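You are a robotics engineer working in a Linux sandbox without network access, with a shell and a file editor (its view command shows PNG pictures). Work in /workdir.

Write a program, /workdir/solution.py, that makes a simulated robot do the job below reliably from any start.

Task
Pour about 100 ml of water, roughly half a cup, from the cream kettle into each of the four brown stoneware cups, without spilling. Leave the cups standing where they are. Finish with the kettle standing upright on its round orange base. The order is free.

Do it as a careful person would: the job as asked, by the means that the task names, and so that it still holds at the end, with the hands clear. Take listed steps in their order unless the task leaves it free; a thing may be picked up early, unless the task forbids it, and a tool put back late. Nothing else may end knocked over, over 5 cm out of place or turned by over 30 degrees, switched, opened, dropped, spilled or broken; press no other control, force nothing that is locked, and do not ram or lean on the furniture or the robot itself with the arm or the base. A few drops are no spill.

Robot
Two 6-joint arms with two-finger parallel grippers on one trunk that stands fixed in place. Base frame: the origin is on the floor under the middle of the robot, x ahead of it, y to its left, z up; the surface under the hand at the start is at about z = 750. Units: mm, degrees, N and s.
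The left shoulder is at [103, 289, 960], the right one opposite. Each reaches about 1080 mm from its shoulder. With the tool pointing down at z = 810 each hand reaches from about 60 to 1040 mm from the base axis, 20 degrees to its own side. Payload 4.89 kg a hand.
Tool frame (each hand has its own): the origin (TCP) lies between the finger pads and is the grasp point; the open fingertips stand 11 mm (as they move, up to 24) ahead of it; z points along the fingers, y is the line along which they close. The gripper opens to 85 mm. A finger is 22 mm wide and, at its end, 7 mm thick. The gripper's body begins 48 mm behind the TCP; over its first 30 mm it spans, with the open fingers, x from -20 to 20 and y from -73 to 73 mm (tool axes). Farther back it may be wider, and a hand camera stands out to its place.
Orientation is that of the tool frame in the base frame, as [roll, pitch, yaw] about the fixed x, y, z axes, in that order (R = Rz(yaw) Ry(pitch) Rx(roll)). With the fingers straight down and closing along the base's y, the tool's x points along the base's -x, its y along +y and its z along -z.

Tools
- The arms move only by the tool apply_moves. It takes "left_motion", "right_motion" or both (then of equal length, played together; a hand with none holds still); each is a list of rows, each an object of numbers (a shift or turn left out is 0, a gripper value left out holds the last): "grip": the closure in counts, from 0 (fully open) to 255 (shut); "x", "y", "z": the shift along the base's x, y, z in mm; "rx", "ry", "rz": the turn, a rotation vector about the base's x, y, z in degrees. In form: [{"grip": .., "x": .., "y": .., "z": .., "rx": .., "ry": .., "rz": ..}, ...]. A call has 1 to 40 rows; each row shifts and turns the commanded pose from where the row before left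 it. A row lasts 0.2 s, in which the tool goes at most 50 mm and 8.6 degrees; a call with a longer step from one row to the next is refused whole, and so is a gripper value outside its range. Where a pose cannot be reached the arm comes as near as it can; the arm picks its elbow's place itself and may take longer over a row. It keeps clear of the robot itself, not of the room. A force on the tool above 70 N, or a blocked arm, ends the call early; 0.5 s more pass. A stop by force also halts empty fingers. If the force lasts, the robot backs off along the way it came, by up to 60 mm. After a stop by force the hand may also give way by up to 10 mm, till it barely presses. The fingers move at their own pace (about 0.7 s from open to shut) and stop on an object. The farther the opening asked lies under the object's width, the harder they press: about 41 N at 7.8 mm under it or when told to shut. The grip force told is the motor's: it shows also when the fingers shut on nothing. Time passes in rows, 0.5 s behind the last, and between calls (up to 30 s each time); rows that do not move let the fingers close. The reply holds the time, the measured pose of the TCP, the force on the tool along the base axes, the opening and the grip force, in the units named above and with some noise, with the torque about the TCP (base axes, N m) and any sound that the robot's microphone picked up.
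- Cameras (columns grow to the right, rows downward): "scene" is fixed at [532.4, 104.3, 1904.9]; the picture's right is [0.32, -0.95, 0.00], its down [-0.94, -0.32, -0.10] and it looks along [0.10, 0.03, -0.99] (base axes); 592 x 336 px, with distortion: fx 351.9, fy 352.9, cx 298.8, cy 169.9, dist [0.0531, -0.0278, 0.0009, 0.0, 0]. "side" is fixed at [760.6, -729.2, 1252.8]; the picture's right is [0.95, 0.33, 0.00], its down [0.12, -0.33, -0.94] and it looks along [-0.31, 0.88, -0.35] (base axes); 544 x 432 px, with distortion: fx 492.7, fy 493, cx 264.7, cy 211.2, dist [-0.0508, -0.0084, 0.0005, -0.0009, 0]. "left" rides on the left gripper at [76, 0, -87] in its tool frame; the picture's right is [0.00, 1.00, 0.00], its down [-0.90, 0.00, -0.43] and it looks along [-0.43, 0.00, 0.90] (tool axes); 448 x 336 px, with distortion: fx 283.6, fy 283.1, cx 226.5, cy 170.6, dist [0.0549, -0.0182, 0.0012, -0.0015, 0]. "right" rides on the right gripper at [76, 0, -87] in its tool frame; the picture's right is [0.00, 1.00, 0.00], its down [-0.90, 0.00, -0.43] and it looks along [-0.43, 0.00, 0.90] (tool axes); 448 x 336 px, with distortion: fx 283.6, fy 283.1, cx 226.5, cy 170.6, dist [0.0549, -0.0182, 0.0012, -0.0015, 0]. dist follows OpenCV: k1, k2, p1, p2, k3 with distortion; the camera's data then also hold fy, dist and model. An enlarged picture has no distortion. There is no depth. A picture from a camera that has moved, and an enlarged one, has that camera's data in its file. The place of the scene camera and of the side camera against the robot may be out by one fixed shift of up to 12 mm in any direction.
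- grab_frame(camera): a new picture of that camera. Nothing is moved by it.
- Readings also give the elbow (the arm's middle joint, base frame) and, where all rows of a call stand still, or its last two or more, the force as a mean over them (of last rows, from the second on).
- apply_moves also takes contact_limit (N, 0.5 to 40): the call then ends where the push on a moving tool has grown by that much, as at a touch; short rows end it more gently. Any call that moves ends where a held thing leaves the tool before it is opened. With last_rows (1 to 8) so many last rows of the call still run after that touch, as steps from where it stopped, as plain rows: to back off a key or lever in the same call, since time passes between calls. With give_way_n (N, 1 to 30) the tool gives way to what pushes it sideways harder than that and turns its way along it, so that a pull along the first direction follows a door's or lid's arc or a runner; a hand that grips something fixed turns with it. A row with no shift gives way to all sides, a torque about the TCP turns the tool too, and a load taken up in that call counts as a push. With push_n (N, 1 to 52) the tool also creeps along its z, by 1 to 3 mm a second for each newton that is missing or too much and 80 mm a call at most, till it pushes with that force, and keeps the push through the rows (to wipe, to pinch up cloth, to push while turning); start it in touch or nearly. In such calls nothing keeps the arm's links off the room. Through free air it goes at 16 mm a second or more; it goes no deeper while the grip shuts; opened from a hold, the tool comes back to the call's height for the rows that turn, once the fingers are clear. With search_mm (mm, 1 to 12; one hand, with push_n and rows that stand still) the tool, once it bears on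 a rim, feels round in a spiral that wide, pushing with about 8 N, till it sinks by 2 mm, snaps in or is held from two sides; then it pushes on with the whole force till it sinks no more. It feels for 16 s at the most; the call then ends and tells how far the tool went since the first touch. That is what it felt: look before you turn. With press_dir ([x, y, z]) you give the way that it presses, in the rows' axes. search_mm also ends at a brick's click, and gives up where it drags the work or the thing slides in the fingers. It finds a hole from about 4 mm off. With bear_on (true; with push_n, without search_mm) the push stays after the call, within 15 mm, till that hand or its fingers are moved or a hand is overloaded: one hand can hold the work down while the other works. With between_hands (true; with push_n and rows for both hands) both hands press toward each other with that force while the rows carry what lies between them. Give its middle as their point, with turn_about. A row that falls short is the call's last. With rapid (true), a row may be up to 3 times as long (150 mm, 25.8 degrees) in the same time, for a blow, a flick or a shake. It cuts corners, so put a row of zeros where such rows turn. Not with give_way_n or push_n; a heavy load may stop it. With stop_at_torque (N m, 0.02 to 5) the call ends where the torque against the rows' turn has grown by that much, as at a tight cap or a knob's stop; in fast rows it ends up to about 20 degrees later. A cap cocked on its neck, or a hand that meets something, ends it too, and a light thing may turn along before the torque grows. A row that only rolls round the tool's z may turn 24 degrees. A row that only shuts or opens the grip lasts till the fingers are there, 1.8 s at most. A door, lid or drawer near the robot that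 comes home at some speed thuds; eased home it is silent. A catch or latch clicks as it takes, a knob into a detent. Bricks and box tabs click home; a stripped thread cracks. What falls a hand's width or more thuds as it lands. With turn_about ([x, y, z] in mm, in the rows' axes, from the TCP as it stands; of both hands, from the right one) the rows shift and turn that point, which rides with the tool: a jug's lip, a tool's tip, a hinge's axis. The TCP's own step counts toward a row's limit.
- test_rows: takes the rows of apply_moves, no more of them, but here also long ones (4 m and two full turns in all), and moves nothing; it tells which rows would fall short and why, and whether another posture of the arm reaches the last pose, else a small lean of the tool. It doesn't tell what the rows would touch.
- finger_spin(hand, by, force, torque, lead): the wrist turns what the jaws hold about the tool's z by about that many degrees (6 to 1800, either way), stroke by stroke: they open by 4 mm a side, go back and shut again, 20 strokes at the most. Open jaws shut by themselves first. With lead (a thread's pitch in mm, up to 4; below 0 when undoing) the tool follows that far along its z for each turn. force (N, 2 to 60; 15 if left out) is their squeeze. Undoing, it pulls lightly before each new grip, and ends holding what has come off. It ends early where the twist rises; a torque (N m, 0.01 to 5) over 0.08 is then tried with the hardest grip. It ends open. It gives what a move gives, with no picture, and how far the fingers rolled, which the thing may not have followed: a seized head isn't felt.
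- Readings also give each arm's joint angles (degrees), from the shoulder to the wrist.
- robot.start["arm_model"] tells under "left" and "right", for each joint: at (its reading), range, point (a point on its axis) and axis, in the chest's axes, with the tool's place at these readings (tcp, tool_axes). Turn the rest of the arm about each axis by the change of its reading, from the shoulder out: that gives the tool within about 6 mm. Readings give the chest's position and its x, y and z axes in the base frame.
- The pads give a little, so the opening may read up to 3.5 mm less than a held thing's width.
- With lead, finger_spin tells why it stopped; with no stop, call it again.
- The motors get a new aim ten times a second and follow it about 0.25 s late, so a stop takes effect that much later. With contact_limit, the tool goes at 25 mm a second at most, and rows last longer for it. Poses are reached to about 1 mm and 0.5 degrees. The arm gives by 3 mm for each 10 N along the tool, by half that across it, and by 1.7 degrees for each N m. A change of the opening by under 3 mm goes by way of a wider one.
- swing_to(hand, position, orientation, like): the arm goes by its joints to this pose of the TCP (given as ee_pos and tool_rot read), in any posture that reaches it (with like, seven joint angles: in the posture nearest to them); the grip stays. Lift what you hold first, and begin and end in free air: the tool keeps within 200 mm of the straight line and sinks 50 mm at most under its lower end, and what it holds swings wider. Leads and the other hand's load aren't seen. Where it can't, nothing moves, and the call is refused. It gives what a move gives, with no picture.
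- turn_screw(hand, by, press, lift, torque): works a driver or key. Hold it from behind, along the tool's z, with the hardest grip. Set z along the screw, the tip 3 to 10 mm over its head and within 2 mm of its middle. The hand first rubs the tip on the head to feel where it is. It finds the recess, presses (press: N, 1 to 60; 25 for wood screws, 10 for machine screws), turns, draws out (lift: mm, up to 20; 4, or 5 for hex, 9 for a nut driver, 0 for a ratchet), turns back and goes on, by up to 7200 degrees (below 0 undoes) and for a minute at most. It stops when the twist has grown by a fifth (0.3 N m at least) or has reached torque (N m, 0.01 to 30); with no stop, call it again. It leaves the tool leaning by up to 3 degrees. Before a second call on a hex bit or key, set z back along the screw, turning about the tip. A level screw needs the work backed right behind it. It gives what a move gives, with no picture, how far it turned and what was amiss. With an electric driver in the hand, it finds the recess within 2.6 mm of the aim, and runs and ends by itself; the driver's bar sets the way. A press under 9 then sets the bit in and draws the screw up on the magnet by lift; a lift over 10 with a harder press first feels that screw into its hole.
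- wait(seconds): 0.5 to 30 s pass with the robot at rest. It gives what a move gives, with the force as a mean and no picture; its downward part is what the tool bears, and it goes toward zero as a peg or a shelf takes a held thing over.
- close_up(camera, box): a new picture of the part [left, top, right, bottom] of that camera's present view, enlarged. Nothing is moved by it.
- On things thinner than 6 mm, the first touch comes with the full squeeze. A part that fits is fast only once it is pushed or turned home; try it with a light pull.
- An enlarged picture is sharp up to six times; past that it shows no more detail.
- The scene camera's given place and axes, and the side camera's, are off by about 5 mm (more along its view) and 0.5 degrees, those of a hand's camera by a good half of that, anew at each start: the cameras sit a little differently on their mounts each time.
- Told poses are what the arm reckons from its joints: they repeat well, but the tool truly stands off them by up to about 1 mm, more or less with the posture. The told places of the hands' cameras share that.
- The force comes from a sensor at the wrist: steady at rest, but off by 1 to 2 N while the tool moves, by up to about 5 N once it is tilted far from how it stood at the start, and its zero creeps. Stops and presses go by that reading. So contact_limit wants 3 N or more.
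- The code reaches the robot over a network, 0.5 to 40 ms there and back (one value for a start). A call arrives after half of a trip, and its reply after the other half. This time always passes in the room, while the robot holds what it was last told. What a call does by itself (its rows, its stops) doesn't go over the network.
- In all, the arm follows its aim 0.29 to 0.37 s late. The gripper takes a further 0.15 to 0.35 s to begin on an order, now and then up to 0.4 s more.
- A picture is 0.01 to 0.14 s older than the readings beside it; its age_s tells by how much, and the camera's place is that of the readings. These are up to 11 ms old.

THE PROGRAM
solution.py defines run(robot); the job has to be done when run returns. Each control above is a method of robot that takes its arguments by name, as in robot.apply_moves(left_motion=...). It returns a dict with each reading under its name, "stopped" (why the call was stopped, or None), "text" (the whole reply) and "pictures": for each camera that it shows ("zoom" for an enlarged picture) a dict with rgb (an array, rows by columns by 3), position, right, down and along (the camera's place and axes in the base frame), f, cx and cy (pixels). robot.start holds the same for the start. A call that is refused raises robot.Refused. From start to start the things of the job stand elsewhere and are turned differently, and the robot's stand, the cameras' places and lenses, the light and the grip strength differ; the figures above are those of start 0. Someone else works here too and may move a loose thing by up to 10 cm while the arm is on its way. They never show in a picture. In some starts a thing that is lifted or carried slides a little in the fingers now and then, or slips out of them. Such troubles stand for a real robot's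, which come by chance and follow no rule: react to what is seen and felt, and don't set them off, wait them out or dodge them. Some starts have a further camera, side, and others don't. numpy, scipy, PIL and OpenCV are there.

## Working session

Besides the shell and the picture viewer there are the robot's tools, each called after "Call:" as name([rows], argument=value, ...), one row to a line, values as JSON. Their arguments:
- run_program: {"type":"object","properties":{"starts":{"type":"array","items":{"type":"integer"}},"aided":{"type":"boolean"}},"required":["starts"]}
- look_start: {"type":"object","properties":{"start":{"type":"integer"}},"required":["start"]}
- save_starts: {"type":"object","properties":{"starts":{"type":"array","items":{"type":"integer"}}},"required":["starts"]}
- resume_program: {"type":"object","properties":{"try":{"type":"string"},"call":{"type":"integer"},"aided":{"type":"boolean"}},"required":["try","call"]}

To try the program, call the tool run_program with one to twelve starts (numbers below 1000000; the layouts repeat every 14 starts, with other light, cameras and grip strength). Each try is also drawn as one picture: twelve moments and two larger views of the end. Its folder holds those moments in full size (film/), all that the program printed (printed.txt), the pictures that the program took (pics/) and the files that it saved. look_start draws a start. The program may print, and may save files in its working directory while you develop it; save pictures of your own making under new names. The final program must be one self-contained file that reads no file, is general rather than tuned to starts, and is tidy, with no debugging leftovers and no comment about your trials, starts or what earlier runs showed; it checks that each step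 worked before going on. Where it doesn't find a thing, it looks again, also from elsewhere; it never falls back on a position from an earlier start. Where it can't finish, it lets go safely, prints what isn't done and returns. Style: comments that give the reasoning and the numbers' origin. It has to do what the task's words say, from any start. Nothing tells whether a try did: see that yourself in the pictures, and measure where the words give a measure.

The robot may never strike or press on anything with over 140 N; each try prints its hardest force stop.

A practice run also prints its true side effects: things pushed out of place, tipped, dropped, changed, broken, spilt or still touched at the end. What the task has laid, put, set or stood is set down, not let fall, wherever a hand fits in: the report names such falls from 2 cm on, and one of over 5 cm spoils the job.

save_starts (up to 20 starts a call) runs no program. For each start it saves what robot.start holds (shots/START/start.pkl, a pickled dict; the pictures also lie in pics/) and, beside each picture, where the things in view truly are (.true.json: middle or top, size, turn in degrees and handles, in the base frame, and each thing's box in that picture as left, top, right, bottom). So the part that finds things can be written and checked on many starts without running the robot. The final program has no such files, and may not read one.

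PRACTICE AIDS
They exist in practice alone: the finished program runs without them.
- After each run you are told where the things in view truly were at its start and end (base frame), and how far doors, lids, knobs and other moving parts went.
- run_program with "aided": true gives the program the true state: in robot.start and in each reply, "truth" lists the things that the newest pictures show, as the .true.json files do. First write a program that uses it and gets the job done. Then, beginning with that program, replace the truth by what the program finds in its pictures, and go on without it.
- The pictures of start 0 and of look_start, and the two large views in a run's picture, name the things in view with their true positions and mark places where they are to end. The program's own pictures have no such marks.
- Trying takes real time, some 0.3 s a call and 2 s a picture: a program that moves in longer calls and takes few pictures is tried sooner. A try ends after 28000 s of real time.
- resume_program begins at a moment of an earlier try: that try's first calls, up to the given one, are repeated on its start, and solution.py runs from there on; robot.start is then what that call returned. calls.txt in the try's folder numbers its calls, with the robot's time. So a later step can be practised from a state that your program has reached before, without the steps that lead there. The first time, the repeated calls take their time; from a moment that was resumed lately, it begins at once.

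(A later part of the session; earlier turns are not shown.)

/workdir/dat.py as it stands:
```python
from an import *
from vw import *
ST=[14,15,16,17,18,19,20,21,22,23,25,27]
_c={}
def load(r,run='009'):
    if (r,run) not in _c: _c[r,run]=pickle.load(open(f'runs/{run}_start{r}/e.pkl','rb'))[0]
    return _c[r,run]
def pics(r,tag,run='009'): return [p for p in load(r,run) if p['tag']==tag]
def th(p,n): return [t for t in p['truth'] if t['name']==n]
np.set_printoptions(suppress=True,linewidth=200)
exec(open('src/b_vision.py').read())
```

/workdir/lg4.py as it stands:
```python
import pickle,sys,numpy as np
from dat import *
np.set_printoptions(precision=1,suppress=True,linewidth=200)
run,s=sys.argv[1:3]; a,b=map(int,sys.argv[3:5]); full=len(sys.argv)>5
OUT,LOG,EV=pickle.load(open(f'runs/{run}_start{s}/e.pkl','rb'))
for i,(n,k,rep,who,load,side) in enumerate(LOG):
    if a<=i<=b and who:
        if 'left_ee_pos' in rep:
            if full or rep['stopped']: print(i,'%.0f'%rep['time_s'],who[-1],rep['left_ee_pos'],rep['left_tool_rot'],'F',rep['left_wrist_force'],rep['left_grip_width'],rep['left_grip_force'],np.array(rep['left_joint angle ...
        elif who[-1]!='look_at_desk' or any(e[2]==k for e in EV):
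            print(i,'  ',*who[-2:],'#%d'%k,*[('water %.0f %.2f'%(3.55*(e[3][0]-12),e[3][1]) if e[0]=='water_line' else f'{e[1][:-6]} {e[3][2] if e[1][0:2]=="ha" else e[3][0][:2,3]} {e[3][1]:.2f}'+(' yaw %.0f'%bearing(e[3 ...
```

Call:
run_program(starts=[39,41,42,43,44,45,46,47,48,49,50,51])

```text
start 39: the program ran to its end; ended at 1859 s after 1112 calls; force stops 0; side effects: kettle tipped; spilled 17 ml or g; something was spilt; picture: runs/019_start39/film.png
truly, at the start (base frame, mm): electric kettle middle [550.0, -219.0, 824.0], turned -2.0 degrees; stoneware cup middle [753.0, 251.0, 785.0], turned 58.0 degrees; stoneware cup middle [801.0, -84.0, 785.0], turned -179.0 degrees; stoneware cup middle [459.0, 257.0, 785.0], turned -68.0 degrees; stoneware cup middle [581.0, 109.0, 785.0], turned 128.0 degrees; kettle base top [812.0, 505.0, 766.0], turned -90.0 degrees; kettle lid middle [533.0, -218.0, 896.0], turned to 0.0 degrees (shut 0.0, open 80.0); kettle lid button middle [605.0, -221.0, 898.0], slid to -0.0 (shut 0.0, open 3.0); mobile phone middle [563.0, 429.0, 755.0], turned -84.0 degrees; earbud case lid middle [682.0, 496.0, 770.0], turned to -0.0 degrees (shut 0.0, open 100.0); kettle switch middle [611.0, -221.0, 765.0], turned to -0.0 degrees (shut 0.0, open 14.0); earbud case middle [682.0, 496.0, 757.0], turned -66.0 degrees; lipstick middle [724.0, 503.0, 755.0], turned -74.0 degrees
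truly, at the end (base frame, mm): electric kettle middle [677.0, -380.0, 803.0], turned -5.0 degrees; stoneware cup middle [753.0, 251.0, 785.0], turned 58.0 degrees; stoneware cup middle [801.0, -84.0, 785.0], turned -179.0 degrees; stoneware cup middle [459.0, 257.0, 785.0], turned -68.0 degrees; stoneware cup middle [581.0, 109.0, 785.0], turned 128.0 degrees; kettle base top [812.0, 505.0, 766.0], turned -90.0 degrees; desk light switch rocker middle [80.0, 585.0, 1143.0], turned to 7.0 degrees (shut -7.0, open 7.0); mobile phone middle [563.0, 429.0, 755.0], turned -84.0 degrees; tea bag middle [497.0, -660.0, 760.0]; teaspoon middle [532.0, -578.0, 757.0], turned -2.0 degrees; kettle lid middle [657.0, -451.0, 813.0], turned to 0.0 degrees (shut 0.0, open 80.0); tea bag middle [560.0, -658.0, 760.0]; bamboo dish middle [560.0, -658.0, 757.0], turned -89.0 degrees
truly, parts that move: kettle lid turns from 0 (shut) to 80 (open) degrees: 0 at the start, 0 to 0 on the way, 0 at the end; kettle lid button slides from 0 (shut) to 3 (open) mm: -0 at the start, -0 to -0 on the way, -0 at the end; earbud case lid turns from 0 (shut) to 100 (open) degrees: -0 at the start, -0 to -0 on the way, -0 at the end; kettle switch turns from 0 (shut) to 14 (open) degrees: -0 at the start, -0 to -0 on the way, -0 at the end; desk light switch rocker turns from -7 (shut) to 7 (open) degrees: 7 at the start, 7 to 7 on the way, 7 at the end
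Trouble: stopped in row 15 (left hand): the held thing left the tool; the commanded pose is now the measured one
Trouble: not found: kettle
Trouble: not found: kettle
Trouble: not found: kettle
Trouble: not found: kettle
Trouble: not found: kettle
Trouble: not found: kettle
Trouble: not found: kettle
Trouble: not found: kettle
Trouble: not found: kettle
Trouble: not found: kettle
Trouble: not found: kettle
Trouble: not found: kettle
Trouble: not found: kettle
Trouble: not found: kettle
Trouble: not found: kettle
Trouble: not found: kettle
Trouble: not found: kettle
Trouble: not found: kettle
Trouble: not found: kettle
Trouble: not found: kettle
Trouble: not found: kettle
Trouble: not found: kettle
Trouble: not found: kettle
Trouble: not found: kettle
Trouble: not found: kettle
Trouble: not found: kettle
Trouble: not found: kettle
Trouble: not found: kettle
Trouble: not found: kettle
Trouble: not found: kettle
Trouble: not found: kettle
Trouble: not found: kettle
Trouble: not found: kettle
Trouble: not found: kettle
Trouble: not found: kettle
Not done: cup 1 holds about 0 ml.
Not done: cup 2 holds about 0 ml.
Not done: cup 3 holds about 0 ml.
Not done: cup 4 holds about 0 ml.
Not done: the kettle is not on its base.

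start 41: the program ran to its end; ended at 221 s after 108 calls; force stops 0; side effects: none; picture: runs/019_start41/film.png
truly, at the start (base frame, mm): electric kettle middle [755.0, -17.0, 824.0], turned -177.0 degrees; stoneware cup middle [939.0, 123.0, 785.0], turned -49.0 degrees; stoneware cup middle [794.0, 158.0, 785.0], turned -124.0 degrees; stoneware cup middle [469.0, 148.0, 785.0], turned -90.0 degrees; stoneware cup middle [524.0, -88.0, 785.0], turned -131.0 degrees; kettle base top [812.0, 505.0, 766.0], turned -90.0 degrees; kettle lid button middle [699.0, -20.0, 898.0], slid to -0.0 (shut 0.0, open 3.0); kettle lid middle [771.0, -16.0, 896.0], turned to 0.0 degrees (shut 0.0, open 80.0); mobile phone middle [563.0, 429.0, 755.0], turned -84.0 degrees
truly, at the end (base frame, mm): electric kettle middle [825.0, 499.0, 840.0], turned -33.0 degrees; stoneware cup middle [939.0, 123.0, 785.0], turned -49.0 degrees; stoneware cup middle [794.0, 158.0, 785.0], turned -124.0 degrees; stoneware cup middle [469.0, 148.0, 785.0], turned -90.0 degrees; stoneware cup middle [524.0, -88.0, 785.0], turned -131.0 degrees; kettle base top [812.0, 505.0, 766.0], turned -90.0 degrees; desk light switch rocker middle [80.0, 585.0, 1143.0], turned to 7.0 degrees (shut -7.0, open 7.0); mobile phone middle [563.0, 429.0, 755.0], turned -84.0 degrees; tea bag middle [497.0, -660.0, 760.0]; teaspoon middle [532.0, -578.0, 757.0], turned -2.0 degrees; tea bag middle [560.0, -658.0, 760.0]; bamboo dish middle [560.0, -658.0, 757.0], turned -89.0 degrees
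truly, parts that move: kettle lid button slides from 0 (shut) to 3 (open) mm: -0 at the start, -0 to -0 on the way, -0 at the end; kettle lid turns from 0 (shut) to 80 (open) degrees: 0 at the start, 0 to 0 on the way, 0 at the end; desk light switch rocker turns from -7 (shut) to 7 (open) degrees: 7 at the start, 7 to 7 on the way, 7 at the end; kettle switch turns from 0 (shut) to 14 (open) degrees: -0 at the start, -0 to -0 on the way, 0 at the end; top desk drawer slides from 0 (shut) to 360 (open) mm: 0 at the start, 0 to 0 on the way, 0 at the end; earbud case lid turns from 0 (shut) to 100 (open) degrees: -0 at the start, -0 to -0 on the way, -0 at the end
Done: cup 1 holds about 102 ml.
Done: cup 2 holds about 104 ml.
Done: cup 3 holds about 102 ml.
Done: cup 4 holds about 103 ml.
Done: the kettle is on its base.

start 42: the program ran to its end; ended at 327 s after 181 calls; force stops 0; side effects: none; picture: runs/019_start42/film.png
truly, at the start (base frame, mm): electric kettle middle [566.0, -188.0, 824.0], turned 10.0 degrees; stoneware cup middle [715.0, 204.0, 785.0], turned -91.0 degrees; stoneware cup middle [816.0, 315.0, 785.0], turned -66.0 degrees; stoneware cup middle [590.0, 323.0, 785.0], turned -14.0 degrees; stoneware cup middle [601.0, 118.0, 785.0], turned 138.0 degrees; kettle base top [812.0, 505.0, 766.0], turned -90.0 degrees; kettle lid middle [550.0, -191.0, 896.0], turned to 0.0 degrees (shut 0.0, open 80.0); kettle lid button middle [621.0, -178.0, 898.0], slid to -0.0 (shut 0.0, open 3.0); mobile phone middle [563.0, 429.0, 755.0], turned -84.0 degrees; earbud case lid middle [682.0, 496.0, 770.0], turned to -0.0 degrees (shut 0.0, open 100.0); kettle switch middle [627.0, -177.0, 765.0], turned to -0.0 degrees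 (shut 0.0, open 14.0); earbud case middle [682.0, 496.0, 757.0], turned -66.0 degrees
truly, at the end (base frame, mm): electric kettle middle [426.0, 1.0, 824.0], turned -43.0 degrees; stoneware cup middle [715.0, 204.0, 785.0], turned -91.0 degrees; stoneware cup middle [816.0, 315.0, 785.0], turned -66.0 degrees; stoneware cup middle [590.0, 323.0, 785.0], turned -14.0 degrees; stoneware cup middle [601.0, 118.0, 785.0], turned 138.0 degrees; kettle base top [812.0, 505.0, 766.0], turned -90.0 degrees; kettle lid middle [413.0, 12.0, 896.0], turned to 0.0 degrees (shut 0.0, open 80.0); desk light switch rocker middle [80.0, 584.0, 1143.0], turned to 7.0 degrees (shut -7.0, open 7.0); mobile phone middle [563.0, 429.0, 755.0], turned -84.0 degrees; tea bag middle [497.0, -660.0, 760.0]; teaspoon middle [532.0, -578.0, 757.0], turned -2.0 degrees; kettle lid button middle [466.0, -38.0, 898.0], slid to -0.0 (shut 0.0, open 3.0); tea bag middle [560.0, -658.0, 760.0]; bamboo dish middle [560.0, -658.0, 757.0], turned -89.0 degrees
truly, parts that move: kettle lid turns from 0 (shut) to 80 (open) degrees: 0 at the start, 0 to 0 on the way, 0 at the end; kettle lid button slides from 0 (shut) to 3 (open) mm: -0 at the start, -0 to -0 on the way, -0 at the end; earbud case lid turns from 0 (shut) to 100 (open) degrees: -0 at the start, -0 to -0 on the way, -0 at the end; kettle switch turns from 0 (shut) to 14 (open) degrees: -0 at the start, -0 to -0 on the way, 0 at the end; desk light switch rocker turns from -7 (shut) to 7 (open) degrees: 7 at the start, 7 to 7 on the way, 7 at the end; top desk drawer slides from 0 (shut) to 360 (open) mm: 0 at the start, 0 to 0 on the way, 0 at the end; middle desk drawer slides from 0 (shut) to 360 (open) mm: 0 at the start, 0 to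 0 on the way, 0 at the end
Trouble: there is no room at the base with the hand on this side of the handle
Trouble: the left arm fell short of its aim
Trouble: there is no room at the base with the hand on this side of the handle
Trouble: the left arm fell short of its aim
Done: cup 1 holds about 103 ml.
Done: cup 2 holds about 99 ml.
Done: cup 3 holds about 99 ml.
Done: cup 4 holds about 95 ml.
Not done: the kettle is not on its base.

start 43: the program ran to its end; ended at 226 s after 109 calls; force stops 0; side effects: none; picture: runs/019_start43/film.png
truly, at the start (base frame, mm): electric kettle middle [520.0, -122.0, 824.0], turned -77.0 degrees; stoneware cup middle [717.0, 133.0, 785.0], turned -149.0 degrees; stoneware cup middle [892.0, 122.0, 785.0], turned -138.0 degrees; stoneware cup middle [811.0, 355.0, 785.0], turned 163.0 degrees; stoneware cup middle [525.0, 175.0, 785.0], turned -61.0 degrees; kettle base top [947.0, 296.0, 766.0], turned -89.0 degrees; kettle lid middle [516.0, -106.0, 896.0], turned to 0.0 degrees (shut 0.0, open 80.0); kettle lid button middle [532.0, -177.0, 898.0], slid to -0.0 (shut 0.0, open 3.0); kettle switch middle [533.0, -183.0, 765.0], turned to -0.0 degrees (shut 0.0, open 14.0); mobile phone middle [613.0, 429.0, 755.0], turned -84.0 degrees; earbud case lid middle [732.0, 496.0, 770.0], turned to -0.0 degrees (shut 0.0, open 100.0); earbud case middle [732.0, 496.0, 757.0], turned -66.0 degrees; lipstick middle [775.0, 503.0, 755.0], turned -74.0 degrees; kettle cord middle [796.0, 486.0, 753.0]
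truly, at the end (base frame, mm): electric kettle middle [948.0, 280.0, 840.0], turned -90.0 degrees; stoneware cup middle [717.0, 133.0, 785.0], turned -149.0 degrees; stoneware cup middle [892.0, 122.0, 785.0], turned -138.0 degrees; stoneware cup middle [811.0, 355.0, 785.0], turned 163.0 degrees; stoneware cup middle [525.0, 175.0, 785.0], turned -61.0 degrees; kettle base top [947.0, 296.0, 766.0], turned -89.0 degrees; desk light switch rocker middle [130.0, 584.0, 1143.0], turned to 7.0 degrees (shut -7.0, open 7.0); mobile phone middle [613.0, 429.0, 755.0], turned -84.0 degrees; tea bag middle [547.0, -660.0, 760.0]; teaspoon middle [582.0, -578.0, 757.0], turned -2.0 degrees
truly, parts that move: kettle lid turns from 0 (shut) to 80 (open) degrees: 0 at the start, 0 to 0 on the way, 0 at the end; kettle lid button slides from 0 (shut) to 3 (open) mm: -0 at the start, -0 to -0 on the way, -0 at the end; kettle switch turns from 0 (shut) to 14 (open) degrees: -0 at the start, -0 to -0 on the way, 0 at the end; earbud case lid turns from 0 (shut) to 100 (open) degrees: -0 at the start, -0 to -0 on the way, -0 at the end; desk light switch rocker turns from -7 (shut) to 7 (open) degrees: 7 at the start, 7 to 7 on the way, 7 at the end; top desk drawer slides from 0 (shut) to 360 (open) mm: 0 at the start, 0 to 0 on the way, 0 at the end
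Done: cup 1 holds about 96 ml.
Done: cup 2 holds about 99 ml.
Done: cup 3 holds about 96 ml.
Done: cup 4 holds about 99 ml.
Done: the kettle is on its base.

start 44: the program ran to its end; ended at 269 s after 130 calls; force stops 0; side effects: none; picture: runs/019_start44/film.png
truly, at the start (base frame, mm): electric kettle middle [660.0, -113.0, 824.0], turned 1.0 degrees; stoneware cup middle [959.0, 114.0, 785.0], turned 172.0 degrees; stoneware cup middle [793.0, 15.0, 785.0], turned -92.0 degrees; stoneware cup middle [700.0, 192.0, 785.0], turned -7.0 degrees; stoneware cup middle [625.0, 78.0, 785.0], turned -134.0 degrees; kettle base top [812.0, 505.0, 766.0], turned -90.0 degrees; kettle lid middle [643.0, -113.0, 896.0], turned to 0.0 degrees (shut 0.0, open 80.0); mobile phone middle [563.0, 429.0, 755.0], turned -84.0 degrees; kettle lid button middle [715.0, -112.0, 898.0], slid to -0.0 (shut 0.0, open 3.0); earbud case lid middle [682.0, 496.0, 770.0], turned to -0.0 degrees (shut 0.0, open 100.0); earbud case middle [682.0, 496.0, 757.0], turned -66.0 degrees; lipstick middle [724.0, 503.0, 755.0], turned -74.0 degrees; kettle cord middle [744.0, 565.0, 753.0]; kettle switch middle [721.0, -112.0, 765.0], turned to -0.0 degrees (shut 0.0, open 14.0)
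truly, at the end (base frame, mm): electric kettle middle [798.0, 511.0, 840.0], turned 166.0 degrees; stoneware cup middle [959.0, 114.0, 785.0], turned 173.0 degrees; stoneware cup middle [793.0, 15.0, 785.0], turned -92.0 degrees; stoneware cup middle [700.0, 192.0, 785.0], turned -7.0 degrees; stoneware cup middle [625.0, 78.0, 785.0], turned -134.0 degrees; kettle base top [812.0, 505.0, 766.0], turned -90.0 degrees; desk light switch rocker middle [80.0, 585.0, 1143.0], turned to 7.0 degrees (shut -7.0, open 7.0); mobile phone middle [563.0, 429.0, 755.0], turned -84.0 degrees; tea bag middle [497.0, -660.0, 760.0]; teaspoon middle [532.0, -578.0, 757.0], turned -2.0 degrees; tea bag middle [560.0, -658.0, 760.0]; bamboo dish middle [560.0, -658.0, 757.0], turned -89.0 degrees
truly, parts that move: kettle lid turns from 0 (shut) to 80 (open) degrees: 0 at the start, 0 to 0 on the way, 0 at the end; kettle lid button slides from 0 (shut) to 3 (open) mm: -0 at the start, -0 to -0 on the way, -0 at the end; earbud case lid turns from 0 (shut) to 100 (open) degrees: -0 at the start, -0 to -0 on the way, -0 at the end; kettle switch turns from 0 (shut) to 14 (open) degrees: -0 at the start, -0 to -0 on the way, 0 at the end; desk light switch rocker turns from -7 (shut) to 7 (open) degrees: 7 at the start, 7 to 7 on the way, 7 at the end
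Done: cup 1 holds about 97 ml.
Done: cup 2 holds about 102 ml.
Done: cup 3 holds about 96 ml.
Done: cup 4 holds about 99 ml.
Done: the kettle is on its base.

start 45: the program ran to its end; ended at 252 s after 117 calls; force stops 0; side effects: none; picture: runs/019_start45/film.png
truly, at the start (base frame, mm): electric kettle middle [589.0, 10.0, 824.0], turned -23.0 degrees; stoneware cup middle [884.0, 352.0, 785.0], turned -14.0 degrees; stoneware cup middle [911.0, -11.0, 785.0], turned 96.0 degrees; stoneware cup middle [652.0, 258.0, 785.0], turned -129.0 degrees; stoneware cup middle [478.0, 262.0, 785.0], turned 145.0 degrees; kettle base top [812.0, 555.0, 766.0], turned -90.0 degrees; kettle lid middle [574.0, 17.0, 896.0], turned to 0.0 degrees (shut 0.0, open 80.0); kettle lid button middle [641.0, -11.0, 898.0], slid to -0.0 (shut 0.0, open 3.0); kettle switch middle [646.0, -14.0, 765.0], turned to -0.0 degrees (shut 0.0, open 14.0); mobile phone middle [563.0, 479.0, 755.0], turned -84.0 degrees; desk light switch rocker middle [80.0, 634.0, 1143.0], turned to 7.0 degrees (shut -7.0, open 7.0)
truly, at the end (base frame, mm): electric kettle middle [798.0, 559.0, 840.0], turned 165.0 degrees; stoneware cup middle [884.0, 352.0, 785.0], turned -14.0 degrees; stoneware cup middle [911.0, -11.0, 785.0], turned 96.0 degrees; stoneware cup middle [652.0, 258.0, 785.0], turned -129.0 degrees; stoneware cup middle [478.0, 262.0, 785.0], turned 145.0 degrees; kettle base top [812.0, 555.0, 766.0], turned -90.0 degrees; tea bag middle [497.0, -610.0, 760.0]; teaspoon middle [532.0, -528.0, 757.0], turned -2.0 degrees; desk light switch rocker middle [80.0, 634.0, 1143.0], turned to 7.0 degrees (shut -7.0, open 7.0); mobile phone middle [563.0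, 479.0, 755.0], turned -84.0 degrees; tea bag middle [560.0, -608.0, 760.0]; bamboo dish middle [560.0, -608.0, 757.0], turned -89.0 degrees
truly, parts that move: kettle lid turns from 0 (shut) to 80 (open) degrees: 0 at the start, 0 to 0 on the way, 0 at the end; kettle lid button slides from 0 (shut) to 3 (open) mm: -0 at the start, -0 to -0 on the way, -0 at the end; kettle switch turns from 0 (shut) to 14 (open) degrees: -0 at the start, -0 to -0 on the way, 0 at the end; desk light switch rocker turns from -7 (shut) to 7 (open) degrees: 7 at the start, 7 to 7 on the way, 7 at the end; earbud case lid turns from 0 (shut) to 100 (open) degrees: -0 at the start, -0 to -0 on the way, -0 at the end
Done: cup 1 holds about 99 ml.
Done: cup 2 holds about 97 ml.
Done: cup 3 holds about 98 ml.
Done: cup 4 holds about 101 ml.
Done: the kettle is on its base.

start 46: the program ran to its end; ended at 358 s after 174 calls; force stops 0; side effects: none; picture: runs/019_start46/film.png
truly, at the start (base frame, mm): electric kettle middle [501.0, -35.0, 824.0], turned 33.0 degrees; stoneware cup middle [784.0, 222.0, 785.0], turned 120.0 degrees; stoneware cup middle [943.0, 257.0, 785.0], turned 42.0 degrees; stoneware cup middle [502.0, 263.0, 785.0], turned -4.0 degrees; stoneware cup middle [610.0, 222.0, 785.0], turned -121.0 degrees; kettle base top [812.0, 505.0, 766.0], turned -90.0 degrees; kettle lid button middle [548.0, -4.0, 898.0], slid to -0.0 (shut 0.0, open 3.0); kettle lid middle [487.0, -44.0, 896.0], turned to 0.0 degrees (shut 0.0, open 80.0); kettle switch middle [553.0, -1.0, 765.0], turned to -0.0 degrees (shut 0.0, open 14.0); mobile phone middle [563.0, 429.0, 755.0], turned -84.0 degrees; desk light switch rocker middle [80.0, 584.0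, 1143.0], turned to 7.0 degrees (shut -7.0, open 7.0); earbud case lid middle [682.0, 496.0, 770.0], turned to -0.0 degrees (shut 0.0, open 100.0); earbud case middle [682.0, 496.0, 757.0], turned -66.0 degrees
truly, at the end (base frame, mm): electric kettle middle [795.0, 508.0, 840.0], turned 163.0 degrees; stoneware cup middle [784.0, 222.0, 785.0], turned 120.0 degrees; stoneware cup middle [943.0, 257.0, 785.0], turned 42.0 degrees; stoneware cup middle [502.0, 263.0, 785.0], turned -4.0 degrees; stoneware cup middle [610.0, 222.0, 785.0], turned -121.0 degrees; kettle base top [812.0, 503.0, 766.0], turned -90.0 degrees; desk light switch rocker middle [80.0, 584.0, 1143.0], turned to 7.0 degrees (shut -7.0, open 7.0); mobile phone middle [563.0, 429.0, 755.0], turned -84.0 degrees; tea bag middle [497.0, -660.0, 760.0]; teaspoon middle [532.0, -578.0, 757.0], turned -2.0 degrees; tea bag middle [560.0, -658.0, 760.0]; bamboo dish middle [560.0, -658.0, 757.0], turned -89.0 degrees
truly, parts that move: kettle lid button slides from 0 (shut) to 3 (open) mm: -0 at the start, -0 to -0 on the way, -0 at the end; kettle lid turns from 0 (shut) to 80 (open) degrees: 0 at the start, 0 to 0 on the way, 0 at the end; kettle switch turns from 0 (shut) to 14 (open) degrees: -0 at the start, -0 to -0 on the way, 0 at the end; desk light switch rocker turns from -7 (shut) to 7 (open) degrees: 7 at the start, 7 to 7 on the way, 7 at the end; earbud case lid turns from 0 (shut) to 100 (open) degrees: -0 at the start, -0 to -0 on the way, -0 at the end
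Done: cup 1 holds about 91 ml.
Done: cup 2 holds about 97 ml.
Done: cup 3 holds about 98 ml.
Done: cup 4 holds about 106 ml.
Done: the kettle is on its base.

start 47: the program ran to its end; ended at 221 s after 107 calls; force stops 0; side effects: none; picture: runs/019_start47/film.png
truly, at the start (base frame, mm): electric kettle middle [731.0, -87.0, 824.0], turned 44.0 degrees; stoneware cup middle [791.0, 155.0, 785.0], turned 127.0 degrees; stoneware cup middle [966.0, 98.0, 785.0], turned -177.0 degrees; stoneware cup middle [527.0, 110.0, 785.0], turned -14.0 degrees; stoneware cup middle [671.0, 84.0, 785.0], turned -111.0 degrees; kettle base top [834.0, 367.0, 766.0], turned -173.0 degrees; kettle lid middle [719.0, -98.0, 896.0], turned to 0.0 degrees (shut 0.0, open 80.0); kettle lid button middle [771.0, -48.0, 898.0], slid to -0.0 (shut 0.0, open 3.0); mobile phone middle [613.0, 429.0, 755.0], turned -84.0 degrees; earbud case lid middle [732.0, 496.0, 770.0], turned to -0.0 degrees (shut 0.0, open 100.0); earbud case middle [732.0, 496.0, 757.0], turned -66.0 degrees; lipstick middle [775.0, 503.0, 755.0], turned -74.0 degrees; cleaning cloth middle [695.0, -411.0, 755.0], its own corners [[547.0, -362.0, 751.0], [683.0, -545.0, 751.0], [825.0, -464.0, 775.0], [694.0, -292.0, 773.0]], 66% lying open; kettle base middle [834.0, 367.0, 764.0], turned -173.0 degrees; bottle cap middle [1000.0, 523.0, 924.0], turned -52.0 degrees; kettle cord middle [839.0, 523.0, 761.0]
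truly, at the end (base frame, mm): electric kettle middle [828.0, 382.0, 840.0], turned 114.0 degrees; stoneware cup middle [791.0, 155.0, 785.0], turned 127.0 degrees; stoneware cup middle [966.0, 98.0, 785.0], turned -177.0 degrees; stoneware cup middle [527.0, 110.0, 785.0], turned -14.0 degrees; stoneware cup middle [671.0, 84.0, 785.0], turned -111.0 degrees; kettle base top [835.0, 368.0, 766.0], turned -174.0 degrees; desk light switch rocker middle [130.0, 584.0, 1143.0], turned to 7.0 degrees (shut -7.0, open 7.0); mobile phone middle [613.0, 429.0, 755.0], turned -84.0 degrees; tea bag middle [547.0, -660.0, 760.0]; teaspoon middle [582.0, -578.0, 757.0], turned -2.0 degrees
truly, parts that move: kettle lid turns from 0 (shut) to 80 (open) degrees: 0 at the start, 0 to 0 on the way, 0 at the end; kettle lid button slides from 0 (shut) to 3 (open) mm: -0 at the start, -0 to -0 on the way, -0 at the end; earbud case lid turns from 0 (shut) to 100 (open) degrees: -0 at the start, -0 to -0 on the way, -0 at the end; desk light switch rocker turns from -7 (shut) to 7 (open) degrees: 7 at the start, 7 to 7 on the way, 7 at the end; kettle switch turns from 0 (shut) to 14 (open) degrees: -0 at the start, -0 to -0 on the way, 0 at the end
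Done: cup 1 holds about 98 ml.
Done: cup 2 holds about 99 ml.
Done: cup 3 holds about 98 ml.
Done: cup 4 holds about 100 ml.
Done: the kettle is on its base.

start 48: the program ran to its end; ended at 428 s after 205 calls; force stops 0; side effects: none; picture: runs/019_start48/film.png
truly, at the start (base frame, mm): electric kettle middle [657.0, -24.0, 824.0], turned 13.0 degrees; stoneware cup middle [973.0, 362.0, 785.0], turned -152.0 degrees; stoneware cup middle [850.0, 162.0, 785.0], turned -10.0 degrees; stoneware cup middle [631.0, 218.0, 785.0], turned 97.0 degrees; stoneware cup middle [520.0, 144.0, 785.0], turned -19.0 degrees; kettle base top [862.0, 505.0, 766.0], turned -90.0 degrees; kettle lid middle [641.0, -28.0, 896.0], turned to 0.0 degrees (shut 0.0, open 80.0); kettle lid button middle [712.0, -12.0, 898.0], slid to -0.0 (shut 0.0, open 3.0); kettle switch middle [718.0, -11.0, 765.0], turned to -0.0 degrees (shut 0.0, open 14.0); desk light switch rocker middle [130.0, 584.0, 1143.0], turned to 7.0 degrees (shut -7.0, open 7.0); mobile phone middle [613.0, 429.0, 755.0], turned -84.0 degrees
truly, at the end (base frame, mm): electric kettle middle [874.0, 495.0, 840.0], turned -27.0 degrees; stoneware cup middle [973.0, 362.0, 785.0], turned -152.0 degrees; stoneware cup middle [850.0, 162.0, 785.0], turned -10.0 degrees; stoneware cup middle [631.0, 218.0, 785.0], turned 97.0 degrees; stoneware cup middle [520.0, 144.0, 785.0], turned -19.0 degrees; kettle base top [861.0, 505.0, 766.0], turned -90.0 degrees; desk light switch rocker middle [130.0, 584.0, 1143.0], turned to 7.0 degrees (shut -7.0, open 7.0); mobile phone middle [613.0, 429.0, 755.0], turned -84.0 degrees; tea bag middle [547.0, -660.0, 760.0]; teaspoon middle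 [582.0, -578.0, 757.0], turned -2.0 degrees
truly, parts that move: kettle lid turns from 0 (shut) to 80 (open) degrees: 0 at the start, 0 to 0 on the way, 0 at the end; kettle lid button slides from 0 (shut) to 3 (open) mm: -0 at the start, -0 to -0 on the way, -0 at the end; kettle switch turns from 0 (shut) to 14 (open) degrees: -0 at the start, -0 to -0 on the way, 0 at the end; desk light switch rocker turns from -7 (shut) to 7 (open) degrees: 7 at the start, 7 to 7 on the way, 7 at the end; earbud case lid turns from 0 (shut) to 100 (open) degrees: -0 at the start, -0 to -0 on the way, -0 at the end
Trouble: the left arm fell short of its aim
Done: cup 1 holds about 98 ml.
Done: cup 2 holds about 94 ml.
Done: cup 3 holds about 106 ml.
Done: cup 4 holds about 103 ml.
Done: the kettle is on its base.

start 49: the program ran to its end; ended at 447 s after 226 calls; force stops 0; side effects: none; picture: runs/019_start49/film.png
truly, at the start (base frame, mm): electric kettle middle [557.0, -71.0, 824.0], turned 170.0 degrees; stoneware cup middle [759.0, 304.0, 785.0], turned -15.0 degrees; stoneware cup middle [625.0, 266.0, 785.0], turned 19.0 degrees; stoneware cup middle [653.0, 109.0, 785.0], turned -40.0 degrees; stoneware cup middle [453.0, 160.0, 785.0], turned 144.0 degrees; kettle base top [812.0, 505.0, 766.0], turned -90.0 degrees; kettle lid middle [573.0, -74.0, 896.0], turned to 0.0 degrees (shut 0.0, open 80.0); kettle lid button middle [502.0, -62.0, 898.0], slid to -0.0 (shut 0.0, open 3.0); kettle switch middle [496.0, -61.0, 765.0], turned to -0.0 degrees (shut 0.0, open 14.0); mobile phone middle [563.0, 429.0, 755.0], turned -84.0 degrees; earbud case lid middle [682.0, 496.0, 770.0], turned to -0.0 degrees (shut 0.0, open 100.0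); earbud case middle [682.0, 496.0, 757.0], turned -66.0 degrees
truly, at the end (base frame, mm): electric kettle middle [460.0, -85.0, 824.0], turned 90.0 degrees; stoneware cup middle [759.0, 304.0, 785.0], turned -15.0 degrees; stoneware cup middle [625.0, 266.0, 785.0], turned 19.0 degrees; stoneware cup middle [653.0, 109.0, 785.0], turned -40.0 degrees; stoneware cup middle [453.0, 160.0, 785.0], turned 144.0 degrees; kettle base top [812.0, 505.0, 766.0], turned -90.0 degrees; mobile phone middle [563.0, 429.0, 755.0], turned -84.0 degrees; tea bag middle [497.0, -660.0, 760.0]; teaspoon middle [532.0, -578.0, 757.0], turned -2.0 degrees; kettle lid button middle [460.0, -29.0, 898.0], slid to -0.0 (shut 0.0, open 3.0); tea bag middle [560.0, -658.0, 760.0]; bamboo dish middle [560.0, -658.0, 757.0], turned -89.0 degrees; kettle lid middle [460.0, -102.0, 896.0], turned to 0.0 degrees (shut 0.0, open 80.0)
truly, parts that move: kettle lid turns from 0 (shut) to 80 (open) degrees: 0 at the start, 0 to 0 on the way, 0 at the end; kettle lid button slides from 0 (shut) to 3 (open) mm: -0 at the start, -0 to -0 on the way, -0 at the end; kettle switch turns from 0 (shut) to 14 (open) degrees: -0 at the start, -0 to -0 on the way, 0 at the end; earbud case lid turns from 0 (shut) to 100 (open) degrees: -0 at the start, -0 to -0 on the way, -0 at the end
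Trouble: there is no room at the base with the hand on this side of the handle
Trouble: the left arm fell short of its aim
Trouble: there is no room at the base with the hand on this side of the handle
Trouble: there is no room at the base with the hand on this side of the handle
Done: cup 1 holds about 98 ml.
Done: cup 2 holds about 104 ml.
Done: cup 3 holds about 101 ml.
Done: cup 4 holds about 99 ml.
Not done: the kettle is not on its base.

start 50: the program ran to its end; ended at 248 s after 121 calls; force stops 0; side effects: none; picture: runs/019_start50/film.png
truly, at the start (base frame, mm): electric kettle middle [679.0, -87.0, 824.0], turned 147.0 degrees; stoneware cup middle [691.0, 125.0, 785.0], turned 34.0 degrees; stoneware cup middle [935.0, 50.0, 785.0], turned -140.0 degrees; stoneware cup middle [544.0, 271.0, 785.0], turned -40.0 degrees; stoneware cup middle [497.0, -25.0, 785.0], turned -146.0 degrees; kettle base top [812.0, 505.0, 766.0], turned -90.0 degrees; kettle lid button middle [632.0, -57.0, 898.0], slid to -0.0 (shut 0.0, open 3.0); kettle lid middle [693.0, -96.0, 896.0], turned to 0.0 degrees (shut 0.0, open 80.0); mobile phone middle [563.0, 429.0, 755.0], turned -84.0 degrees; earbud case lid middle [682.0, 496.0, 770.0], turned to -0.0 degrees (shut 0.0, open 100.0); earbud case middle [682.0, 496.0, 757.0], turned -66.0 degrees; lipstick middle [724.0, 503.0, 755.0], turned -74.0 degrees; kettle cord middle [744.0, 565.0, 753.0]; kettle switch middle [627.0, -53.0, 765.0], turned to -0.0 degrees (shut 0.0, open 14.0); kettle base middle [812.0, 505.0, 764.0], turned -90.0 degrees; bottle cap middle [950.0, 523.0, 924.0], turned -52.0 degrees
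truly, at the end (base frame, mm): electric kettle middle [794.0, 511.0, 840.0], turned 164.0 degrees; stoneware cup middle [691.0, 125.0, 785.0], turned 34.0 degrees; stoneware cup middle [935.0, 50.0, 785.0], turned -140.0 degrees; stoneware cup middle [544.0, 271.0, 785.0], turned -40.0 degrees; stoneware cup middle [497.0, -25.0, 785.0], turned -146.0 degrees; kettle base top [811.0, 505.0, 766.0], turned -89.0 degrees; desk light switch rocker middle [80.0, 585.0, 1143.0], turned to 7.0 degrees (shut -7.0, open 7.0); mobile phone middle [563.0, 429.0, 755.0], turned -84.0 degrees; tea bag middle [497.0, -660.0, 760.0]; teaspoon middle [532.0, -578.0, 757.0], turned -2.0 degrees; tea bag middle [560.0, -658.0, 760.0]; bamboo dish middle [560.0, -658.0, 757.0], turned -89.0 degrees
truly, parts that move: kettle lid button slides from 0 (shut) to 3 (open) mm: -0 at the start, -0 to -0 on the way, -0 at the end; kettle lid turns from 0 (shut) to 80 (open) degrees: 0 at the start, 0 to 0 on the way, 0 at the end; earbud case lid turns from 0 (shut) to 100 (open) degrees: -0 at the start, -0 to -0 on the way, -0 at the end; kettle switch turns from 0 (shut) to 14 (open) degrees: -0 at the start, -0 to -0 on the way, 0 at the end; desk light switch rocker turns from -7 (shut) to 7 (open) degrees: 7 at the start, 7 to 7 on the way, 7 at the end
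Done: cup 1 holds about 96 ml.
Done: cup 2 holds about 95 ml.
Done: cup 3 holds about 93 ml.
Done: cup 4 holds about 100 ml.
Done: the kettle is on its base.

start 51: the program ran to its end; ended at 295 s after 143 calls; force stops 0; side effects: none; picture: runs/019_start51/film.png
truly, at the start (base frame, mm): electric kettle middle [723.0, -133.0, 824.0], turned 156.0 degrees; stoneware cup middle [749.0, 146.0, 785.0], turned -74.0 degrees; stoneware cup middle [702.0, 25.0, 785.0], turned 117.0 degrees; stoneware cup middle [550.0, 274.0, 785.0], turned 138.0 degrees; stoneware cup middle [560.0, 158.0, 785.0], turned -93.0 degrees; kettle base top [812.0, 505.0, 766.0], turned -90.0 degrees; kettle lid button middle [672.0, -111.0, 898.0], slid to -0.0 (shut 0.0, open 3.0); kettle lid middle [738.0, -140.0, 896.0], turned to 0.0 degrees (shut 0.0, open 80.0); mobile phone middle [563.0, 429.0, 755.0], turned -84.0 degrees; earbud case lid middle [682.0, 496.0, 770.0], turned to -0.0 degrees (shut 0.0, open 100.0); earbud case middle [682.0, 496.0, 757.0], turned -66.0 degrees; kettle switch middle [666.0, -108.0, 765.0], turned to -0.0 degrees (shut 0.0, open 14.0); lipstick middle [724.0, 503.0, 755.0], turned -74.0 degrees; kettle cord middle [744.0, 565.0, 753.0]; bottle cap middle [950.0, 523.0, 924.0], turned -52.0 degrees; kettle base middle [812.0, 505.0, 764.0], turned -90.0 degrees
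truly, at the end (base frame, mm): electric kettle middle [826.0, 496.0, 840.0], turned -31.0 degrees; stoneware cup middle [749.0, 146.0, 785.0], turned -74.0 degrees; stoneware cup middle [702.0, 25.0, 785.0], turned 117.0 degrees; stoneware cup middle [550.0, 274.0, 785.0], turned 138.0 degrees; stoneware cup middle [560.0, 158.0, 785.0], turned -93.0 degrees; kettle base top [812.0, 505.0, 766.0], turned -90.0 degrees; desk light switch rocker middle [80.0, 585.0, 1143.0], turned to 7.0 degrees (shut -7.0, open 7.0); mobile phone middle [563.0, 429.0, 755.0], turned -84.0 degrees; tea bag middle [497.0, -660.0, 760.0]; teaspoon middle [532.0, -578.0, 757.0], turned -2.0 degrees; tea bag middle [560.0, -658.0, 760.0]; bamboo dish middle [560.0, -658.0, 757.0], turned -89.0 degrees
truly, parts that move: kettle lid button slides from 0 (shut) to 3 (open) mm: -0 at the start, -0 to -0 on the way, -0 at the end; kettle lid turns from 0 (shut) to 80 (open) degrees: 0 at the start, 0 to 0 on the way, 0 at the end; earbud case lid turns from 0 (shut) to 100 (open) degrees: -0 at the start, -0 to -0 on the way, -0 at the end; kettle switch turns from 0 (shut) to 14 (open) degrees: -0 at the start, -0 to -0 on the way, 0 at the end; desk light switch rocker turns from -7 (shut) to 7 (open) degrees: 7 at the start, 7 to 7 on the way, 7 at the end
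Done: cup 1 holds about 91 ml.
Done: cup 2 holds about 106 ml.
Done: cup 3 holds about 97 ml.
Done: cup 4 holds about 100 ml.
Done: the kettle is on its base.
```

```bash
cd /workdir; python lg4.py 019 39 10 26 1; cat oor.py; python oor.py 019 | cut -c1-250 | head -40
```

```text
10    survey calibrate #6 fingers [ 330.  -481.2] 0.68 cup [ 781.  -111.5] 0.05 cup [733.5 212.8] 0.00 cup [563.5  72. ] 0.00 cup [442.5 218.5] 0.00
11 13 take [360.2, 329.9, 1089.7] [180.0, 0.0, -180.0] F [0.2, 0.0, 0.0] 31.1 0.0 [ -9 -30   0 119  90  90  -9] 
12 17 look_down_on_kettle [547.8, -201.6, 1007.5] [180.0, 14.9, 87.4] F [-0.2, 0.8, 0.0] 31.1 0.0 [ 38  36   0  66 110  78 -53] 
13    take look_down_on_kettle #7 lid [ 531.2 -220.2] 0.77 heading [ 531.2 -220.2] 0.62 yaw 177
14 19 take [608.1, -175.7, 963.0] [179.9, 50.0, 86.9] F [-0.8, 0.2, 1.4] 31.1 0.0 [ 25  38   0  86 148  45 -58] 
15 24 take [628.1, -178.3, 890.4] [179.9, 50.0, 86.4] F [-0.3, 0.2, 1.3] 31.1 0.1 [ 25  46   0  84 153  44 -59] 
16    hold take #8 handle [ 0. -1.] 0.69 yaw 177
17 28 take [627.6, -218.1, 855.3] [-180.0, 49.9, 86.9] F [-0.3, 0.3, 0.9] 31.1 0.0 [ 28  52   0  79 157  46 -55] 
18 29 take [627.6, -218.1, 855.3] [-180.0, 49.9, 86.9] F [0.8, -0.8, 0.7] 14.8 38.0 [ 28  52   0  79 157  46 -55] 
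19 33 take [628.1, -218.1, 990.9] [180.0, 50.1, 86.9] F [-0.5, 0.2, 0.9] 0.0 27.2 [ 28  42   0  75 143  46 -55] STOP
20 34 recover [628.1, -218.1, 990.9] [180.0, 50.1, 86.9] F [-0.7, 0.4, 0.7] 0.0 27.5 [ 28  42   0  75 143  46 -55] 
21 36 withdraw [628.1, -218.1, 990.8] [180.0, 50.1, 86.9] F [-0.3, 0.4, 1.0] 31.9 0.0 [ 28  42   0  75 143  46 -55] 
22 38 withdraw [630.4, -175.6, 1026.1] [180.0, 50.1, 86.9] F [-0.5, 0.2, 0.8] 31.9 0.0 [ 24  36   0  78 138  44 -59] 
23 40 withdraw [630.7, -175.7, 1096.3] [180.0, 50.1, 86.9] F [-0.6, -0.5, 0.6] 31.9 0.2 [ 24  33   0  73 129  44 -59] 
24 41 recover [630.6, -175.7, 1096.4] [180.0, 50.1, 86.9] F [-0.6, -0.1, 0.4] 31.9 0.0 [ 24  33   0  73 129  44 -59] 
25 42 rest [630.6, -175.7, 1096.3] [180.0, 50.1, 86.9] F [-0.3, 0.1, 0.5] 31.9 0.1 [ 24  33   0  73 129  44 -59] 
26 46 rest [360.1, 329.1, 1089.4] [-179.9, 0.0, 179.9] F [-0.4, 0.3, 0.5] 31.9 0.0 [ -8 -29   0 119  90  90  -9] 
import pickle,glob,sys
for f in sorted(sum([glob.glob(f'runs/{r}_start*/e.pkl') for r in sys.argv[1:]],[])):
    OUT,LOG,EV=pickle.load(open(f,'rb'))
    for i,l in enumerate(LOG):
        if l[0]=='apply_moves':
            for t in l[2]['text'].splitlines():
                if not t.startswith(('time_s','left_','right_','chest','left joints','right joints','truth')) and 'changed by as much' not in t and l[3]: print(f[5:16],i,l[3][-2:],l[2]['left_ee_pos'],t[:200])
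019_start39 19 ['hold', 'take'] [628.1, -218.1, 990.9] stopped in row 15 (left hand): the held thing left the tool; the commanded pose is now the measured one
019_start42 132 ['set_down', 'withdraw'] [361.0, -22.1, 872.0] left hand out of reach, approached as far as the arm can: row 4 (row 4: the arm would meet the other arm; short by 6.0 mm and 0.0 degrees)
019_start42 176 ['set_down', 'withdraw'] [416.3, -78.9, 873.1] left hand out of reach, approached as far as the arm can: row 5 (row 5: the arm would meet the other arm; short by 7.0 mm and 0.0 degrees)
019_start49 156 ['set_down', 'withdraw'] [306.2, -16.2, 875.1] left hand out of reach, approached as far as the arm can: row 5 (row 5: the arm would meet the other arm; short by 3.0 mm and 0.0 degrees)
```

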